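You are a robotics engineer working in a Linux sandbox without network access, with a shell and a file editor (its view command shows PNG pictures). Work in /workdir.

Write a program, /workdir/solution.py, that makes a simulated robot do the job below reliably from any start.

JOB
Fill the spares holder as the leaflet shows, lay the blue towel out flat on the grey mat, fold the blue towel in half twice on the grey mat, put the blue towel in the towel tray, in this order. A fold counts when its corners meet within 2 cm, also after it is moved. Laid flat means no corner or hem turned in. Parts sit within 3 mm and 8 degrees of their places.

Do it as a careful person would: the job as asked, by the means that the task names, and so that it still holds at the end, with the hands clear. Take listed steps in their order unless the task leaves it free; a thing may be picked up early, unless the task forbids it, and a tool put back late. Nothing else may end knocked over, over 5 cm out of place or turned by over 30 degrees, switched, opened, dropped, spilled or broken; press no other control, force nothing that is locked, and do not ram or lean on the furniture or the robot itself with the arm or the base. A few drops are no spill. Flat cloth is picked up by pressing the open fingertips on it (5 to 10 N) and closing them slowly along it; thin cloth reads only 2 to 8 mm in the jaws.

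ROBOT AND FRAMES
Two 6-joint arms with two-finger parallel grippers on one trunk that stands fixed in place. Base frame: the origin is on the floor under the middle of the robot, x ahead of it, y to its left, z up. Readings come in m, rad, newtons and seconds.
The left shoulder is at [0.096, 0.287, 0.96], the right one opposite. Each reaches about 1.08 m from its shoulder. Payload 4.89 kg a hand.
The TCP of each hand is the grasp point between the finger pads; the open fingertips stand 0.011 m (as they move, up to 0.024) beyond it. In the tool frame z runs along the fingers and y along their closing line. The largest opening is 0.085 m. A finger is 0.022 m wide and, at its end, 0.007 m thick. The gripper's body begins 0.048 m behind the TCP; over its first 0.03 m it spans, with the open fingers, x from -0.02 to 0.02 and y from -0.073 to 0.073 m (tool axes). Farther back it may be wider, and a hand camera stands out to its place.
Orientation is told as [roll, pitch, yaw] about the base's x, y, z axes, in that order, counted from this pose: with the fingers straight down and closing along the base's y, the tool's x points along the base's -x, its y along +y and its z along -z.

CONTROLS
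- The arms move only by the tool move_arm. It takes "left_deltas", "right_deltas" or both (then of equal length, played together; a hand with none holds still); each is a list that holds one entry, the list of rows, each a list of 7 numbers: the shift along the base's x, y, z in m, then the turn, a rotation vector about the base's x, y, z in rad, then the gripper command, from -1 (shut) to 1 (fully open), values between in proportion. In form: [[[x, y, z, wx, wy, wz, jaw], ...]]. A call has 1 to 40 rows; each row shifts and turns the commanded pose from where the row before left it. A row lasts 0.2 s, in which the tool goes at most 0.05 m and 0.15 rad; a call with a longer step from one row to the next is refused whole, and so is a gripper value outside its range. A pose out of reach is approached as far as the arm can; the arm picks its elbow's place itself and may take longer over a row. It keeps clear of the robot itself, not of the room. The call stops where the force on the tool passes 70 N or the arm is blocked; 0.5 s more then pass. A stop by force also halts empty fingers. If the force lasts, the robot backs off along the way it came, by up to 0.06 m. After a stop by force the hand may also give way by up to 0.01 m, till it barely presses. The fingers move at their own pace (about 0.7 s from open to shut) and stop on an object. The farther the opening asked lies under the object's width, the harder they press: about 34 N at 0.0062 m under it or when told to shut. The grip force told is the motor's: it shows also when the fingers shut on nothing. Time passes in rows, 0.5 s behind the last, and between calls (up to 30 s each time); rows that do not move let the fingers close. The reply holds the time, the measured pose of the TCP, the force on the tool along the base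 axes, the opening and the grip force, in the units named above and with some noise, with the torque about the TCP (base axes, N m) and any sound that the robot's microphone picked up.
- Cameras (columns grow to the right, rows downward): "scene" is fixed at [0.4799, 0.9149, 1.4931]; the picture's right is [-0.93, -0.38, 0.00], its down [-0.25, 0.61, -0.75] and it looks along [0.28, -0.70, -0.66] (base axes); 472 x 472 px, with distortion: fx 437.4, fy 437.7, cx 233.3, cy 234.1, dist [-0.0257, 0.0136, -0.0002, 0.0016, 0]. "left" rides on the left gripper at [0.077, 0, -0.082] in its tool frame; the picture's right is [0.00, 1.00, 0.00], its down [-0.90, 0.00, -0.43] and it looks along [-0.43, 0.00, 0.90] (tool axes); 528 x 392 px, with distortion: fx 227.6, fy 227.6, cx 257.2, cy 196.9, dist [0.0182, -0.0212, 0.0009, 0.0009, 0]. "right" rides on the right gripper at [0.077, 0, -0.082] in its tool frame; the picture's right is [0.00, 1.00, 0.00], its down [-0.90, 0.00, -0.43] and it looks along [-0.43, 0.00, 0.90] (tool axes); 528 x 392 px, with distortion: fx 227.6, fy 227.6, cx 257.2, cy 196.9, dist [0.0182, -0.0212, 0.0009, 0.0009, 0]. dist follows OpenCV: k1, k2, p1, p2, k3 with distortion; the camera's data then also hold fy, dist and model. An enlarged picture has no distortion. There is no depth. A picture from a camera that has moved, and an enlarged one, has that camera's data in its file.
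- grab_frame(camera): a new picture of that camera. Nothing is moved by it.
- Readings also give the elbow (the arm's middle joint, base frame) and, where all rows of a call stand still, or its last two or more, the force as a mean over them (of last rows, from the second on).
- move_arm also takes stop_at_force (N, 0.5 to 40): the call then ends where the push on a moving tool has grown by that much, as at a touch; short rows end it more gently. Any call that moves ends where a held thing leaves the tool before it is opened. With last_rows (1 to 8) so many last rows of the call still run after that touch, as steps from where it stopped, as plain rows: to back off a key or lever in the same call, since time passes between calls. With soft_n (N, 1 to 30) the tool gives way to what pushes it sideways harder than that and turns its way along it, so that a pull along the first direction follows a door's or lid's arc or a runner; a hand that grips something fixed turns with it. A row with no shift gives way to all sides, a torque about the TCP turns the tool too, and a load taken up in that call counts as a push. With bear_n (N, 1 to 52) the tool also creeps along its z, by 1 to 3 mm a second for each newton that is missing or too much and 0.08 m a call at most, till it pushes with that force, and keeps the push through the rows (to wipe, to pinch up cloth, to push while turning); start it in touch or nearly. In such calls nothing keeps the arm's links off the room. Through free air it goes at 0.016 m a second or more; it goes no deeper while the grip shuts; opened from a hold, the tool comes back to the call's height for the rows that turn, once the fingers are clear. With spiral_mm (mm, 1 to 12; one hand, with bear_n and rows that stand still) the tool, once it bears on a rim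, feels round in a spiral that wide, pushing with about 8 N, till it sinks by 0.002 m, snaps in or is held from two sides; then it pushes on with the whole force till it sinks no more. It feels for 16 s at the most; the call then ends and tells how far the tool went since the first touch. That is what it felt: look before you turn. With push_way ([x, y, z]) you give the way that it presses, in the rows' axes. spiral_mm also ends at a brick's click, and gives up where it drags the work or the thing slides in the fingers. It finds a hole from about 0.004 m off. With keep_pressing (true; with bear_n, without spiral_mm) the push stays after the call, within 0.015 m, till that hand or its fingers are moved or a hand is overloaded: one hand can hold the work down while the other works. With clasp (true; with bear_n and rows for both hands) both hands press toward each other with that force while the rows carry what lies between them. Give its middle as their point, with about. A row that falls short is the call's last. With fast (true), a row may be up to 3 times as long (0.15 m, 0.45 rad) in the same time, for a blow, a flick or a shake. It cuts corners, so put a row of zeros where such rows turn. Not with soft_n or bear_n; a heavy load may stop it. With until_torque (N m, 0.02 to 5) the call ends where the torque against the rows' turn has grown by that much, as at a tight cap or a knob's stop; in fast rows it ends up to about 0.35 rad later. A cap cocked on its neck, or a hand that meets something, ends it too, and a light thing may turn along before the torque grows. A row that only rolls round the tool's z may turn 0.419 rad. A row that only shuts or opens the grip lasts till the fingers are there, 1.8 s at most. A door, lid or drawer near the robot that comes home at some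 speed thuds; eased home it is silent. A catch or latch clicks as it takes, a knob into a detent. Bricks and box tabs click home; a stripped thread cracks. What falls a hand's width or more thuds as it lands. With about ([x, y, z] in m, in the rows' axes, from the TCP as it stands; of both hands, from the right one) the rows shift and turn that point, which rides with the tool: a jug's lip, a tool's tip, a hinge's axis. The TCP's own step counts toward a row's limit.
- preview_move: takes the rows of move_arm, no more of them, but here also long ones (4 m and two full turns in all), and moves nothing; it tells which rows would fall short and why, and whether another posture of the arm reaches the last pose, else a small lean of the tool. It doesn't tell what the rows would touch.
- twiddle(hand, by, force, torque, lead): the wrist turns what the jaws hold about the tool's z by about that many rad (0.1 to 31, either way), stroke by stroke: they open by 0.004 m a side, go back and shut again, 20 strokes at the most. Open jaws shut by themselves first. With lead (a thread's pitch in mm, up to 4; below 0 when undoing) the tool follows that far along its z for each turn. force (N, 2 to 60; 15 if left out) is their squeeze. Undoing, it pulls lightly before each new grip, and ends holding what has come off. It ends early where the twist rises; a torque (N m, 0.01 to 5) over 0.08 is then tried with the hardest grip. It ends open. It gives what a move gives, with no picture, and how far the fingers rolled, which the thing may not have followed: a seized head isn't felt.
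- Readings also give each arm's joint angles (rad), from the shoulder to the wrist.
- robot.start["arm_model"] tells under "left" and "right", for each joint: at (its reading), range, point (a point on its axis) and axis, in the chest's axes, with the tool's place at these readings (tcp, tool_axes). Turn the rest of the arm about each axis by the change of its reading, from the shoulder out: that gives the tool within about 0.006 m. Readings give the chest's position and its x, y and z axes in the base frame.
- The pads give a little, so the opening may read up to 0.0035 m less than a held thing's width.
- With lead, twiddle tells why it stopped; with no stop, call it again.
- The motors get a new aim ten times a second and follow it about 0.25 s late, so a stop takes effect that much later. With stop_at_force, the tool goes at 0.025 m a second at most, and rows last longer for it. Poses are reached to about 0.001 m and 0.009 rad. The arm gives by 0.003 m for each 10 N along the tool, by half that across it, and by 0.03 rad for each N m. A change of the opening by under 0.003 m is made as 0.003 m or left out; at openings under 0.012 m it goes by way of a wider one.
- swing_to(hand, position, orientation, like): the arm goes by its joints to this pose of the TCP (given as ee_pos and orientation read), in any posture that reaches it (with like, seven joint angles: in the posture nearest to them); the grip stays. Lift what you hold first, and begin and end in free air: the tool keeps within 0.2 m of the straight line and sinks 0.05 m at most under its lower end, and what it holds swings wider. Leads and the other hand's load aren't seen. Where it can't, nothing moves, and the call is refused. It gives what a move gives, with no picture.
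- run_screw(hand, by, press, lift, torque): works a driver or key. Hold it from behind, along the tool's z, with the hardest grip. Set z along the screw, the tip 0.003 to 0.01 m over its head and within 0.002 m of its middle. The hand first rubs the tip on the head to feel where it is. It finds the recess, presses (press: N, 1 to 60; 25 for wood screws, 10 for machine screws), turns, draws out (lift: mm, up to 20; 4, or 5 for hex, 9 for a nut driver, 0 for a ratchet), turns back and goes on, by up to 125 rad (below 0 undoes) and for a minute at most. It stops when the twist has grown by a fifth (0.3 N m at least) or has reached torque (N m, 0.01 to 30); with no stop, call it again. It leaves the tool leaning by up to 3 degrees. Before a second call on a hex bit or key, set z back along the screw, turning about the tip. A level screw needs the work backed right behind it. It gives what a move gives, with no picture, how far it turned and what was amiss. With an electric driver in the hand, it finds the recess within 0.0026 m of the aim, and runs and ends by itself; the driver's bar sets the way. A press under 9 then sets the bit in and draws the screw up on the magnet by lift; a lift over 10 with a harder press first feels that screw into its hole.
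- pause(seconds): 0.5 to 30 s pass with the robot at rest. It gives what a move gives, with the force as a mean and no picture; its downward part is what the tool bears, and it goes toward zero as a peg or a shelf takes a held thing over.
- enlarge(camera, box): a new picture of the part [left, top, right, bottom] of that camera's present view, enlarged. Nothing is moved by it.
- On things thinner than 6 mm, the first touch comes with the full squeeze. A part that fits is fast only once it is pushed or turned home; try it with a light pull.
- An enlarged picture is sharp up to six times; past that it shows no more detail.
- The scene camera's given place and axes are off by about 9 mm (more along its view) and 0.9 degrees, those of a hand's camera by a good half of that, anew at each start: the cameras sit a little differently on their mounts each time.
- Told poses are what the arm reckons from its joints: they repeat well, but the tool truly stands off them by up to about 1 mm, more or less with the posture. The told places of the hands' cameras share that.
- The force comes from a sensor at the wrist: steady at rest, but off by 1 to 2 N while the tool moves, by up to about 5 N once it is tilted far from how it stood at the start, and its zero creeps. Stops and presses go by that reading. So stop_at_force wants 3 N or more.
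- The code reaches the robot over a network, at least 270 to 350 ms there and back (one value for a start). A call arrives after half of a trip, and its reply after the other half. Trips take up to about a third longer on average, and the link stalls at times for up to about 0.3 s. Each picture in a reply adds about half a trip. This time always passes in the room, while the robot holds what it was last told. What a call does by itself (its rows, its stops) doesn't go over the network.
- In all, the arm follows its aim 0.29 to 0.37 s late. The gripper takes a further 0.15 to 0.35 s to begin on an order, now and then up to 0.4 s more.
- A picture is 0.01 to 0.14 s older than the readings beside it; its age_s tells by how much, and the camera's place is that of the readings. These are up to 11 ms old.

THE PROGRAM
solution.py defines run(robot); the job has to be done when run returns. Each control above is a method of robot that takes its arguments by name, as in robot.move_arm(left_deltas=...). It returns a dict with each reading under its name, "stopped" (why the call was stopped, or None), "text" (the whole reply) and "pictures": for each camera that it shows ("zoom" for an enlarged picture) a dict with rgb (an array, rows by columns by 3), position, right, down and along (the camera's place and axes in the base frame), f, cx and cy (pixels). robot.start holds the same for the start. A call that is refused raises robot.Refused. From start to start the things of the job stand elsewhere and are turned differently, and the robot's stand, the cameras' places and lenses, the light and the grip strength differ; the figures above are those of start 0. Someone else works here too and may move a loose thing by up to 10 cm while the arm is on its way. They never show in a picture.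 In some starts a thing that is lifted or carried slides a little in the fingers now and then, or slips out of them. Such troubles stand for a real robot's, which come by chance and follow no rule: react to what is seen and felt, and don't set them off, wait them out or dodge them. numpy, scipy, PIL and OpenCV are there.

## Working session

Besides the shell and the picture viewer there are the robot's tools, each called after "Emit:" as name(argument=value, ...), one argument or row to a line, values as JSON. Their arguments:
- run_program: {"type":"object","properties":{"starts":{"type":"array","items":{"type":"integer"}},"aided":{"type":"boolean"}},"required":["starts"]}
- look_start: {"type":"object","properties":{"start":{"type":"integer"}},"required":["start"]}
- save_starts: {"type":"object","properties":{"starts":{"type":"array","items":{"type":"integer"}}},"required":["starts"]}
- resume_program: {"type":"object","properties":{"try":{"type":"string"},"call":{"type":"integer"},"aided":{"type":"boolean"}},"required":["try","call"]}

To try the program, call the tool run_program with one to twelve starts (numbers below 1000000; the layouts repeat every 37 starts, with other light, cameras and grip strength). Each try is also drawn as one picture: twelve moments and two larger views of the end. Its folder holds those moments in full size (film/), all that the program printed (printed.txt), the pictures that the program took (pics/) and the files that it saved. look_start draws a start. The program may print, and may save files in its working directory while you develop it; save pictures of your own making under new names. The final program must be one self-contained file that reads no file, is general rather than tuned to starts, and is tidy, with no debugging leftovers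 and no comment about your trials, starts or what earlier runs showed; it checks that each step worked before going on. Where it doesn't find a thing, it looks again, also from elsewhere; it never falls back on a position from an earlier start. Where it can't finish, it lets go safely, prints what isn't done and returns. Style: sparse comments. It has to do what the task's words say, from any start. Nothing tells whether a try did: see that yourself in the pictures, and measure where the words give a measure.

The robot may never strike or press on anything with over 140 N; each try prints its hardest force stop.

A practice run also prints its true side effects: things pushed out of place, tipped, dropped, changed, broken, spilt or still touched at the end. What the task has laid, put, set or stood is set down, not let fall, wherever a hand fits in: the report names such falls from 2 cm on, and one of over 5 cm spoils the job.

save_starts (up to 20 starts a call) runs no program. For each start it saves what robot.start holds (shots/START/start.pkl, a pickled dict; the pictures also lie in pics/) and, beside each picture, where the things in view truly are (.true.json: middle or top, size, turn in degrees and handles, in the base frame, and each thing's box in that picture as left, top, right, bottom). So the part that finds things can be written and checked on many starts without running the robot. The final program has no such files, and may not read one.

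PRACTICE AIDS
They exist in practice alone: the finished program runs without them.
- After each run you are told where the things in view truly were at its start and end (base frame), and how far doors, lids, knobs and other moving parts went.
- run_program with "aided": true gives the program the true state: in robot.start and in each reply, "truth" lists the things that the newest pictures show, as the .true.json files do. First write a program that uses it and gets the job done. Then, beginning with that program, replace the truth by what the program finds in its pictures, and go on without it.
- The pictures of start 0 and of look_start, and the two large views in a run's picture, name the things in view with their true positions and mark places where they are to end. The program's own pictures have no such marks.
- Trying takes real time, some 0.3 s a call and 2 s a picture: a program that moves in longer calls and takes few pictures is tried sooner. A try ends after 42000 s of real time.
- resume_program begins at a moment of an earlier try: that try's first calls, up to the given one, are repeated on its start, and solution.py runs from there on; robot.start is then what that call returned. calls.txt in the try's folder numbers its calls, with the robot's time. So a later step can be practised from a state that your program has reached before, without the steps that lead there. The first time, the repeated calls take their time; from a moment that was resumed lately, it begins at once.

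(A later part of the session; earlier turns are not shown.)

```bash
cd /workdir; cat src/50_fold.py src/dev.py exp/e23.py; cat src/20_sight.py
```

```text
OVERHANG = 0.021


class Folding(Spreading):
    """Folds the flat towel twice and brings it to the tray."""

    def pinch(self, grips):
        """Pinch up a ridge at each place, along its yaw."""
        for width in (PINCH + 0.006, PINCH + 0.016):
            spots = {h: self.touching(h, xy, self.mat_z, yaw, width) for h, (xy, yaw) in grips.items() if h not in self.holding}
            if spots:
                self.close_on(spots, width, {h: np.zeros(2) for h in spots})
        if set(grips) - self.holding:
            raise Trouble("the towel would not be pinched")

    def first_fold(self, shape):
        """Lift the towel by its middle line, so that the halves fall together, and lay it down."""
        arms, corners = self.arms, shape.named(shape.hem_crossings())
        ends = {h: (corners["near", h] + corners["far", h]) / 2 for h in HANDS}
        line = unit(ends["left"] - ends["right"])
        grips = {h: (xy + line * (line @ (shape.nearest(xy) - xy) - SIDE[h] * 0.014), bearing(-SIDE[h] * line)) for h, xy in ends.items()}
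        arms.move({h: arms.tips(h, xy, self.mat_z + 0.12, yaw) for h, (xy, yaw) in grips.items()})
        self.pinch(grips)
        self.note("peek", HANDS)
        span = distance(grips["left"][0], grips["right"][0]) + 0.004
        drop = distance(corners["near", "left"], corners["far", "left"]) / 2 - 0.015
        self.carry({**{h: arms.tips(h, xy + SIDE[h] * line * 0.002, self.mat_z + drop + 0.02) for h, (xy, _) in grips.items()}, "step": 0.025},
                   {h: arms.tips(h, self.mat + [-0.1, SIDE[h] * span / 2], self.mat_z + drop + 0.02, -SIDE[h] * np.pi / 2) for h in HANDS})
        self.note("peek", HANDS)
        self.lay({h: self.mat + [-0.015, SIDE[h] * span / 2] for h in HANDS}, np.array([1.0, 0]), 0.2, drop, low=0.006)
        self.wipe_out({h: np.array([1.0, 0]) for h in HANDS}, 0.016, self.mat_z + 0.003)

    def overhang(self, shape):
        """Shift the doubled towel so that its hems stand out over the table's edge."""
        corners = shape.named()
        depth = TOWEL[int(distance(corners["near", "left"], corners["near", "right"]) < 0.295)] / 2
        span, _ = self.take_hem({h: corners["far", h] for h in HANDS}, depth + 0.04, PINCH + 0.006)
        self.draw_over_edge(np.array([self.bench.edge - self.mat[0] - OVERHANG + depth - HEM_DEPTH, 0]), depth, span)
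        self.spread({h: np.array([0, SIDE[h]]) for h in HANDS}, PINCH + 0.006)

    def flat_hand(self, hand, x, y, width=0.0):
        """The hand lying level with its fingertips at x and y, one finger above the table's top and one below."""
        p = pose((x, y), self.table_z + 0.002, -SIDE[hand] * np.pi / 2, (1.5, 0))
        p[:3] -= axes_of(p)[:, 2] * tip_length(width)
        return p

    def clamp(self, hand, y):
        """Take both overhanging hems by their faces."""
        arms = self.arms
        ready = self.flat_hand(hand, self.bench.edge - 0.06, y)
        self.carry({hand: shifted(ready, (-0.02, 0), 0.12), hand + "_width": 0.05}, {hand: ready},
                   {hand: self.flat_hand(hand, self.bench.edge - 0.008, y), "step": 0.02}, {hand + "_width": 0.024, "rows": 3})
        self.note("peek", [hand])
        felt = arms.move({hand: self.flat_hand(hand, self.bench.edge + 0.008, y), "step": 0.002}, stop_at_force=4)
        touch = fingertips(arms.aim[hand], 0.024)[0] if felt else self.bench.edge
        self.note("edge", felt, (touch - self.bench.edge) * 1000, (self.bench.edge - self.mat[0]) * 1000, arms.force(hand))
        self.carry({hand: self.flat_hand(hand, touch - 0.0025, y), "rows": 2}, {hand + "_width": 0.013, "rows": 2}, {hand + "_width": 0.0})
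        self.note("grip", hand, arms.width(hand), arms.force(hand))
        if arms.width(hand) < HELD:
            raise Trouble("the towel's hems would not be picked up")
        self.holding.add(hand)

    def second_fold(self, shape):
        """As the first; one hand clamps the hems near their middle, the other pinches the crease."""
        arms, corners = self.arms, shape.named()
        near = "left" if self.mat[1] > 0 else "right"
        far = OTHER[near]
        line = -across(unit(corners["near", "left"] - corners["near", "right"]))
        middles = {end: (corners[end, "left"] + corners[end, "right"]) / 2 for end in ("near", "far")}
        middles = {end: xy + line * (line @ (shape.nearest(xy) - xy)) for end, xy in middles.items()}
        self.note("overhang", (self.bench.edge - middles["near"][0]) * 1000, (middles["far"] - middles["near"]) * 1000)
        crease = middles["far"] - 0.012 * line
        arms.move({far: self.bench.aside(far)})
        # the clamped strip ends up in the upper half, so the new crease lies beside it
        self.clamp(near, middles["near"][1] + 0.019)
        self.note("peek", [near])
        yaw = arms.roll_limit(far, crease, bearing(line) - SIDE[far] * np.pi)
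        self.carry({far: arms.tips(far, crease + [0, SIDE[far] * 0.12], self.mat_z + 0.16, yaw)}, {far: arms.tips(far, crease, self.mat_z + 0.08, yaw)})
        self.pinch({far: (crease, yaw)})
        self.note("peek", HANDS)
        drop = distance(corners["near", "left"], corners["near", "right"]) / 2 - 0.015
        tips = {h: fingertips(arms.aim[h])[:2] for h in HANDS}
        span = tips[far][0] - tips[near][0] + 0.002
        goals = {near: self.mat + [-0.13, -0.07], far: self.mat + [span - 0.13, -0.07]}
        yaws = {near: -SIDE[near] * np.pi / 2, far: arms.roll_limit(far, goals[far], -SIDE[far] * np.pi)}
        leans = {near: (0.75, 0.0), far: (0.0, 0.0)}
        self.carry({**{h: raised(arms.aim[h], drop + (0.02 if h == near else 0.0)) for h in HANDS}, "step": 0.025},
                   {h: arms.tips(h, goals[h] + [0, 0.12], self.mat_z + drop + 0.02, yaws[h], leans[h]) for h in HANDS})
        self.note("peek", HANDS)
        self.lay(goals, np.array([0, -1.0]), 0.2, drop, leans, 0.008)
        self.note("peek", HANDS)
        self.wipe_out({far: np.array([0, -1.0])}, 0.016, self.mat_z + 0.006)
        arms.move({far: shifted(arms.aim[far], (0, SIDE[far] * 0.12), 0.08)}, {far: self.bench.aside(far)})
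        opened = raised(arms.aim[near], 0.004)
        arms.move({near: opened, near + "_width": 0.014, "rows": 5}, {near: shifted(opened, (-0.035, 0), 0.004), "step": 0.01},
                  {near: shifted(opened, (-0.05, 0), 0.1)}, {near: self.bench.aside(near)})
        self.holding.clear()

    def find_tray(self):
        grid = Grid(self.mat + [0.12, -0.38], np.array([0.26, 0.3]), 0.002)
        for offset in ((-0.02, -0.33), (0.02, -0.42), (-0.08, -0.25)):
            view = self.look_from("right", offset, 0.3)
            middle, score = find_rectangle([view], grid, self.table_z + TRAY_RIM, TRAY)
            self.note("tray", middle, score)
            if score > 0.4:
                return middle, view
        raise Trouble("the tray was not found")

    def to_tray(self, shape, tray, depth=0.04):
        """Draw the folded towel by its closed corner over the rim, so that it keeps its shape."""
        arms, corners = self.arms, shape.named()
        into = self.diagonals(corners, "far")["right"]
        edges = self.look_at_tips({"right": (corners["far", "right"], into, bearing(into) - np.pi / 2)})
        self.scoop(edges, depth, 4)
        if "right" not in self.holding:
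            raise Trouble("the folded towel would not be picked up")
        start = edges["right"][0] + into * depth
        goal = tray - into * (distance(corners["far", "right"], corners["near", "left"]) / 2 - 0.028 - depth)
        way, length = unit(goal - start), distance(goal, start)
        path = ((length - 0.08, 0.05), (0.26, 0.075), (0.12, 0.065), (0.03, 0.03), (0, 0.02))
        self.carry(*({"right": arms.tips("right", goal - way * min(back, length), self.table_z + height), "step": 0.025} for back, height in path))
        self.wipe_out({"right": -into}, depth - 0.008, self.table_z + 0.013)


import time, pickle, json
class Spy:
    def __init__(s, robot):
        s._r = robot; s.start = robot.start; s.Refused = robot.Refused; s.n = 0; s.t0 = time.time()
        s.f = open('log.txt', 'w'); s.truth = robot.start.get('truth', [])
    def log(s, *a):
        print(*a, file=s.f); s.f.flush()
    def thing(s, name):
        for t in s.truth:
            if t['name'] == name: return t
    def __getattr__(s, name):
        fn = getattr(s._r, name)
        def call(**kw):
            s.n += 1
            try: r = fn(**kw)
            except s.Refused as e:
                s.log(s.n, name, 'REFUSED', e); raise
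            s.truth = r.get('truth', s.truth)
            msg = f"{s.n} {name} wall {time.time()-s.t0:.0f}"
            if 't' in r:
                msg += f" t {r['t']}"
                for h in ('left', 'right'):
                    if h + '_deltas' in kw or name == 'pause':
                        msg += f" | {h[0]} {r[h+'_ee_pos']} F {r[h+'_ft_force']} w {r[h+'_gripper_width']}"
                msg += ' ' + str({k: v for k, v in kw.items() if 'deltas' not in k} or '')
                extra = [l for l in r['text'].split('\n') if not l.startswith(('t:', 'left_', 'right_', 'chest', 'left joints', 'right joints'))]
                if r['stopped']: msg += ' STOP ' + r['stopped'][:200]
                elif extra: msg += ' TEXT ' + ' / '.join(extra)[:200]
            t = s.thing('blue towel')
            if t and 'truth' in r and r.get('pictures'): msg += f" towel {t['own_corners']} open {t['lies_open']} top {t['top_z']}"
            s.log(msg)
            for cam, p in r.get('pictures', {}).items():
                pickle.dump(dict(p, truth=r.get('truth')), open(f'p{s.n:03d}_{kw.get("camera")}_{cam}.pkl', 'wb'))
            return r
        return call
def dump(name, img, marks=(), grid=None):
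    img = np.ascontiguousarray(img).copy()
    if img.ndim == 2: img = np.dstack([img.astype(np.uint8) * 255] * 3)
    for k, m in enumerate(marks):
        c = tuple(int(v) for v in (grid.pixel(m) if grid else m))
        cv2.circle(img, c, 4, (255, 0, 0), 1); cv2.putText(img, str(k), (c[0] + 5, c[1]), 0, 0.45, (255, 255, 0))
    cv2.imwrite(f'd_{name}.png', img[..., ::-1])
def dev_note(self, kind, *a):
    r = self.arms.robot
    t = r.thing('blue towel')
    if kind == 'survey':
        s = a[0]; q = s.quad(); img = s.image.copy()
        cv2.polylines(img, [np.int32([s.grid.pixel(h[0]) for h in s.hems()])], True, (0, 255, 0), 1)
        c0 = int(np.clip(s.grid.pixel(s.middle)[0] - 260, 0, img.shape[1] - 520))
        for k, m in enumerate(t['own_corners'] if t else []):
            c = tuple(np.int32(s.grid.pixel(m))); cv2.circle(img, c, 4, (255, 0, 0), 1); cv2.putText(img, str(k), (c[0] + 5, c[1]), 0, 0.5, (255, 255, 0))
        dump(f'{r.n:03d}', img[80:, c0:c0 + 520])
        msg = f'# survey {r.n} share {s.share:.3f} truth {t and t["lies_open"]}'
        if s.share > 0.8:
            ideal = s.hem_crossings(); k = np.argmax(ideal @ [1, 1]); ideal = np.roll(ideal, -k, 0)
            for p, tip in zip(ideal, np.roll(q, -k, 0)):
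                c = min(np.array(t['own_corners']), key=lambda c: distance(c[:2], p)) if t else np.array([*p, 0.744])
                msg += ' | %.0f/%.0f z%.0f' % ((tip - p) @ unit(ideal.mean(0) - p) * 1000, distance(c[:2], p) * 1000, (c[2] - .744) * 1000)
            msg += f' {np.round(np.linalg.norm(ideal - np.roll(ideal, 1, 0), axis=1) * 1000).astype(int)} skew {(distance(*ideal[::2]) - distance(*ideal[1::2])) * 1000:.0f} mid {np.round((q.mean(0) - self.mat) * 1000).astype(int)} {"FLAT" * bool(s.is_flat())}'
        r.log(msg)
    elif kind == 'peek':
        for h in a[0]: self.arms.look_at(h, fingertips(self.arms.aim[h]) - [0, 0, 0.01], 130)
    elif kind == 'result':
        c = np.array(t['own_corners']) if t else np.zeros((4, 3)); ref = a[1]
        r.log('# result', a[0], r.n, 'gaps', sorted(int(round(distance(p, q) * 1000)) for p, q in itertools.combinations(c, 2)), [np.round((p - [*min(ref, key=lambda x: distance(x, p[:2])), self.mat_z]) * 1000).astype(int).tolist() for p in c])
    else:
        extra = []
        if kind == 'tip' and t: extra = ['true', np.round(min((np.array(c)[:2] - a[1] for c in t['own_corners']), key=np.linalg.norm) * 1000)]
        if kind == 'tray' and r.thing('towel tray'): extra = ['true', np.round((np.array(r.thing('towel tray').get('top', r.thing('towel tray').get('centre')))[:2] - a[0]) * 1000)]
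        r.log('#', kind, r.n, *[np.round(v, 4 if np.max(np.abs(v)) < 1.3 else 1) if isinstance(v, (float, np.floating, np.ndarray)) else v for v in a], *extra)
TowelWork.note = dev_note
def log_bench(B):
    A = B.arms
    A.robot.log('# mounts', {h: np.round(m, 5).tolist() for h, m in A.mount.items()}, 'grey', {h: g.tolist() for h, g in B.grey.items()}, 'mat', B.mat.tolist())
def resume(robot, run):
    import re
    spy = Spy(robot); st = dict(robot.start)
    if 'chest position' not in st or 'left_gripper_width' not in st:
        st.update(robot.pause(seconds=0.5))
    st.setdefault('arm_model', {'left': {'point': [[0.06, 0.42, 0]]}, 'right': {'point': [[0.06, -0.42, 0]]}})
    spy.start = st
    mounts, grey, mat = [eval(x) for x in re.match(r'# mounts (.*) grey (.*) mat (.*)', run).groups()]
    A = Arms(spy); A.mount = {h: np.array(m) for h, m in mounts.items()}
    B = Bench.__new__(Bench); B.arms = A; B.set_height(0.74); B.mat = np.array(mat); B.grey = grey; B.edge = mat[0] - 0.225
    return A, B
NAMES = {'wide torch cup': 'wide cup', 'gas lens': 'gas lens', 'small torch cup': 'small cup', 'torch back cap': 'back cap'}
def parts_note(self, kind, *a):
    r = self.arms.robot; T = [t for t in r.truth if t['name'] in NAMES]
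    def err(name, xy):
        d = [np.array(t['centre'][:2]) - xy[:2] for t in T if NAMES[t['name']] == name]
        return np.round(min(d, key=np.linalg.norm) * 1000, 1).tolist() if d else None
    if kind == 'parts':
        r.log('# parts', r.n, [(p.kind.name[0], round(float(p.score), 2), 'up' if p.axis[2] > .5 else 'LYING', (lambda e: e if e is None or np.hypot(*e) > 4 else '')(err(p.kind.name, middle_of(p)))) for p in a[0]], np.round(self.middle - self.bench.mat, 4), np.round(self.turn, 4))
    else:
        r.log('#', kind, r.n, *[np.round(v, 4 if abs(np.max(v)) < 1 else 2) if isinstance(v, (float, np.floating, np.ndarray)) else v for v in a], *(['err', err(a[0], a[1])] if kind == 'pick' else []))
HolderWork.note = parts_note
def box(F, shape):
    F.arms.robot.log('# box', np.round(sorted(cv2.minAreaRect(shape.outline.astype(np.float32) * 1000)[1])), round(shape.share, 3))
def folds(A, B, shape):
    F = Folding(A, B)
    F.first_fold(shape)
    shape = F.survey(); c = shape.named(); ref = [c['near', h] for h in HANDS]; F.note('result', 'fold1', ref); box(F, shape)
    F.overhang(shape)
    shape = F.survey(x=-0.22); c = shape.named(); ref = [c['near', h] for h in HANDS]; F.note('result', 'overhang', ref); box(F, shape)
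    F.second_fold(shape)
    shape = F.survey(); ref = [shape.named()['near', 'left']]; F.note('result', 'fold2', ref); box(F, shape)
< truncated lines 233-235 >
... F.to_tray(shape, tray)
    F.find_tray(); F.note('result', 'tray', [tray])
def run(robot):
    robot = Spy(robot); A = Arms(robot); B = Bench(A); log_bench(B)
    try:
        HolderWork(A, B).fill()
        S = Spreading(A, B)
        try: shape = S.lay_flat(5)
        except Trouble:
            shape = S.survey()
            if shape.share < 0.93: raise
        folds(A, B, shape)
    except Trouble as e: print(e); robot.log('# trouble end', e)


USUAL_TABLE_HEIGHT = 0.74
MAT = 0.39
MAT_THICKNESS = 0.004
EDGING = 0.004
TRAY = np.array([0.226, 0.236])
TRAY_RIM = 0.03


def shares(rgb, blur=0.7):
    """Red, green and blue relative to their mean, and that mean."""
    f = cv2.GaussianBlur(rgb.astype(np.float32), (0, 0), blur)
    mean = f.mean(-1)
    return (f + 4) / (mean[..., None] + 4), mean


def greenness(rgb):
    share, _ = shares(rgb, 1.0)
    return share[..., 1] - np.maximum(share[..., 0], share[..., 2])


def clear_of_fingers(view, points):
    """Which points lie in the picture and aren't hidden by the open gripper."""
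    local = (points - view.place) @ view.axes
    u, v = np.moveaxis(local[..., :2] / np.maximum(local[..., 2:], 1e-3), -1, 0)
    pixels = view.project(points)
    inside = np.all((pixels > 1) & (pixels < np.array(view.rgb.shape[1::-1]) - 2), -1)
    return inside & (local[..., 2] > 0.02) & ((v < 0.13) | (abs(u) < 0.24) & (v < 0.55))


def find_rectangle(views, grid, z, size, near=None):
    """Middle of the grey rectangle of this size that has the green table round it, and how well it fits."""
    total, seen = np.zeros(grid.shape), np.zeros(grid.shape)
    for view in views:
        clear = clear_of_fingers(view, grid.points(z))
        total += clear * np.clip((greenness(view.plan(grid, z)) - 0.07) / 0.04, -1, 1)
        seen += clear
    green = total / np.maximum(seen, 1)

    def summed(margin):
        cells = np.round((size + 2 * margin) / grid.cell).astype(int) | 1
        return ndimage.uniform_filter(green, cells, mode="constant") * cells.prod(), cells.prod()

    (outer, n_outer), (edge, n_edge), (inner, n_inner) = summed(0.014), summed(0), summed(-0.014)
    score = ((outer - edge) / (n_outer - n_edge) - (edge - inner) / (n_edge - n_inner) - inner / n_inner) / 3
    best = np.unravel_index(np.argmax(score), score.shape)
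    return grid.place(best[::-1]), score[best]


def speckle_matches(views, grid, z, search):
    """Pixels at which two views show the same patch of the mat."""
    half, plans = 24, []
    for view in views:
        grey = view.plan(grid, z).astype(np.float32).mean(-1)
        points = grid.points(z)
        clear = clear_of_fingers(view, points) & (np.linalg.norm(points - view.place, axis=-1) < 0.5)
        band = cv2.GaussianBlur(grey, (0, 0), 1.2) - cv2.GaussianBlur(grey, (0, 0), 5)
        plans.append((np.clip(band, -8, 8), ndimage.minimum_filter(clear, 2 * half + 9)))
    matches, reach = [], half + search
    for row in range(reach, grid.shape[0] - reach, 36):
        for column in range(reach, grid.shape[1] - reach, 36):
            for i, j in itertools.combinations([k for k, plan in enumerate(plans) if plan[1][row, column]], 2):
                patch = plans[i][0][row - half:row + half + 1, column - half:column + half + 1]
                area = plans[j][0][row - reach:row + reach + 1, column - reach:column + reach + 1]
                score = cv2.matchTemplate(area, patch, cv2.TM_CCOEFF_NORMED)
                r, c = np.unravel_index(np.argmax(score), score.shape)
                if score[r, c] > 0.55 and 0 < min(r, c) and max(r, c) < 2 * search:
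                    shift = np.array([c + peak_offset(score[r, c - 1:c + 2]), r + peak_offset(score[r - 1:r + 2, c])]) - search
                    ends = grid.place([(column, row), (column, row) + shift])
                    matches.append((i, j, *(views[k].project([*xy, z]) for k, xy in zip((i, j), ends))))
    return matches


def peak_offset(three):
    a, b, c = three
    return 0.5 * (a - c) / min(a - 2 * b + c, -1e-9)


def fit_mounts(shots, mat, z):
    """How each hand camera sits on its mount, from views of the mat's speckles at height z."""
    views = [view for _, view in shots]
    grid = Grid(mat, MAT / 2 - 0.006, 0.001)
    spread = np.tile([0.005] * 3 + [0.01] * 3, 2)
    mounts = np.zeros(12)

    def mount(values):
        for hand, view in shots:
            view.set_mount(values[:6] if hand == "left" else values[6:])

    for search in (22, 4):
        matches = speckle_matches(views, grid, z, search)
        if len(matches) < 40:
            raise Trouble("too little of the mat was seen to set up the cameras")
        owners = np.array([m[:2] for m in matches])
        pixels = np.array([m[2:] for m in matches])

        def misfit(values):
            mount(values)
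            places = np.zeros(pixels.shape)
            for k in np.unique(owners):
                places[owners == k] = views[k].on_level(pixels[owners == k], z)
            return np.r_[(places[:, 0] - places[:, 1]).ravel() / 0.0005, values / spread]

        fit = least_squares(misfit, mounts, x_scale=spread, loss="soft_l1" if search > 4 else "cauchy")
        mounts = fit.x
        mount(mounts)
    return {"left": mounts[:6], "right": mounts[6:]}, 0.0005 * np.median(abs(fit.fun)), len(matches)


class Bench:
    """The table and the mat; finding them also sets up the hand cameras."""

    def __init__(self, arms):
        self.arms = arms
        self.set_height(USUAL_TABLE_HEIGHT)
        self.find_mat()
        self.feel_height()
        self.set_up_cameras()

    def set_height(self, table_z):
        self.table_z, self.mat_z = table_z, table_z + MAT_THICKNESS

    def floor(self, xy):
        return np.where(np.abs(xy[..., :2] - self.mat).max(-1) < MAT / 2, self.mat_z, self.table_z)

    def aside(self, hand):
        return pose([0.58, self.mat[1] + SIDE[hand] * 0.36], self.table_z + 0.3)

    def find_mat(self):
        arms = self.arms
        for x, y, lean in ((0.66, 0.2, 0.15), (0.6, 0.3, 0.25), (0.74, 0.15, 0.1)):
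            arms.move({**{h: pose((x, SIDE[h] * y), self.table_z + 0.34, 0, (lean, 0)) for h in HANDS}, **{h + "_width": FULL_OPEN for h in HANDS}})
            self.first_shots = [(h, arms.look(h)) for h in HANDS]
            self.mat, score = self.mat_in(self.first_shots)
            if score > 0.45:
                return
        raise Trouble("the grey mat was not found")

    def mat_in(self, shots):
        return find_rectangle([view for _, view in shots], Grid((0.85, 0), np.array([0.45, 0.55]), 0.002), self.mat_z, np.array([MAT, MAT]))

    def near_edge(self):
        """The x at which the table ends on the robot's side."""
        grid = Grid(self.mat - [MAT / 2 + 0.06, 0], np.array([0.055, 0.15]), 0.001)
        green = np.mean([np.median(greenness(view.plan(grid, self.table_z)), axis=1) for _, view in self.first_shots], axis=0)
        row = np.argmax(green)
        row += np.argmax(green[row:] < green.max() / 2)
        return grid.place((0, row))[0] - EDGING

    def feel_height(self):
        arms = self.arms
        spots = {h: arms.tips(h, self.mat + [-0.1, SIDE[h] * 0.11], self.mat_z + 0.012, 0) for h in HANDS}
        arms.move({**{h: raised(p, 0.1) for h, p in spots.items()}, **{h + "_width": 0.0 for h in HANDS}}, {**spots, "step": 0.03})
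        arms.move({**spots, "rows": 14}, bear_n=5)
        heights = [fingertips(arms.measured(h))[2] for h in HANDS if arms.force(h)[2] > 3]
        if heights:
            self.set_height(np.mean(heights) + 0.0002 - MAT_THICKNESS)
        arms.move({h: raised(p, 0.1) for h, p in spots.items()})

    def set_up_cameras(self):
        arms, shots = self.arms, list(self.first_shots)
        for yaw, height, lean, x in ((1.4, 0.21, 0.0, -0.08), (0.0, 0.14, 0.4, -0.02), (-1.4, 0.21, 0.0, -0.08), (-2.8, 0.16, 0.0, -0.04)):
            leg = {h: pose(self.mat + [x, SIDE[h] * 0.19], self.table_z + height, SIDE[h] * yaw, (lean, 0)) for h in HANDS}
            arms.move({**leg, **{h + "_width": FULL_OPEN for h in HANDS}})
            shots += [(h, arms.look(h)) for h in HANDS]
        arms.mount = fit_mounts(shots, self.mat, self.mat_z)[0]
        self.mat = self.mat_in(self.first_shots)[0]
        self.edge = self.near_edge()
        grid = Grid(self.mat, MAT / 2 - 0.02, 0.004)
        self.grey = {h: np.median(view.plan(grid, self.mat_z)[clear_of_fingers(view, grid.points(self.mat_z))], 0) for h, view in self.first_shots}
        arms.move({h: self.aside(h) for h in HANDS})
```

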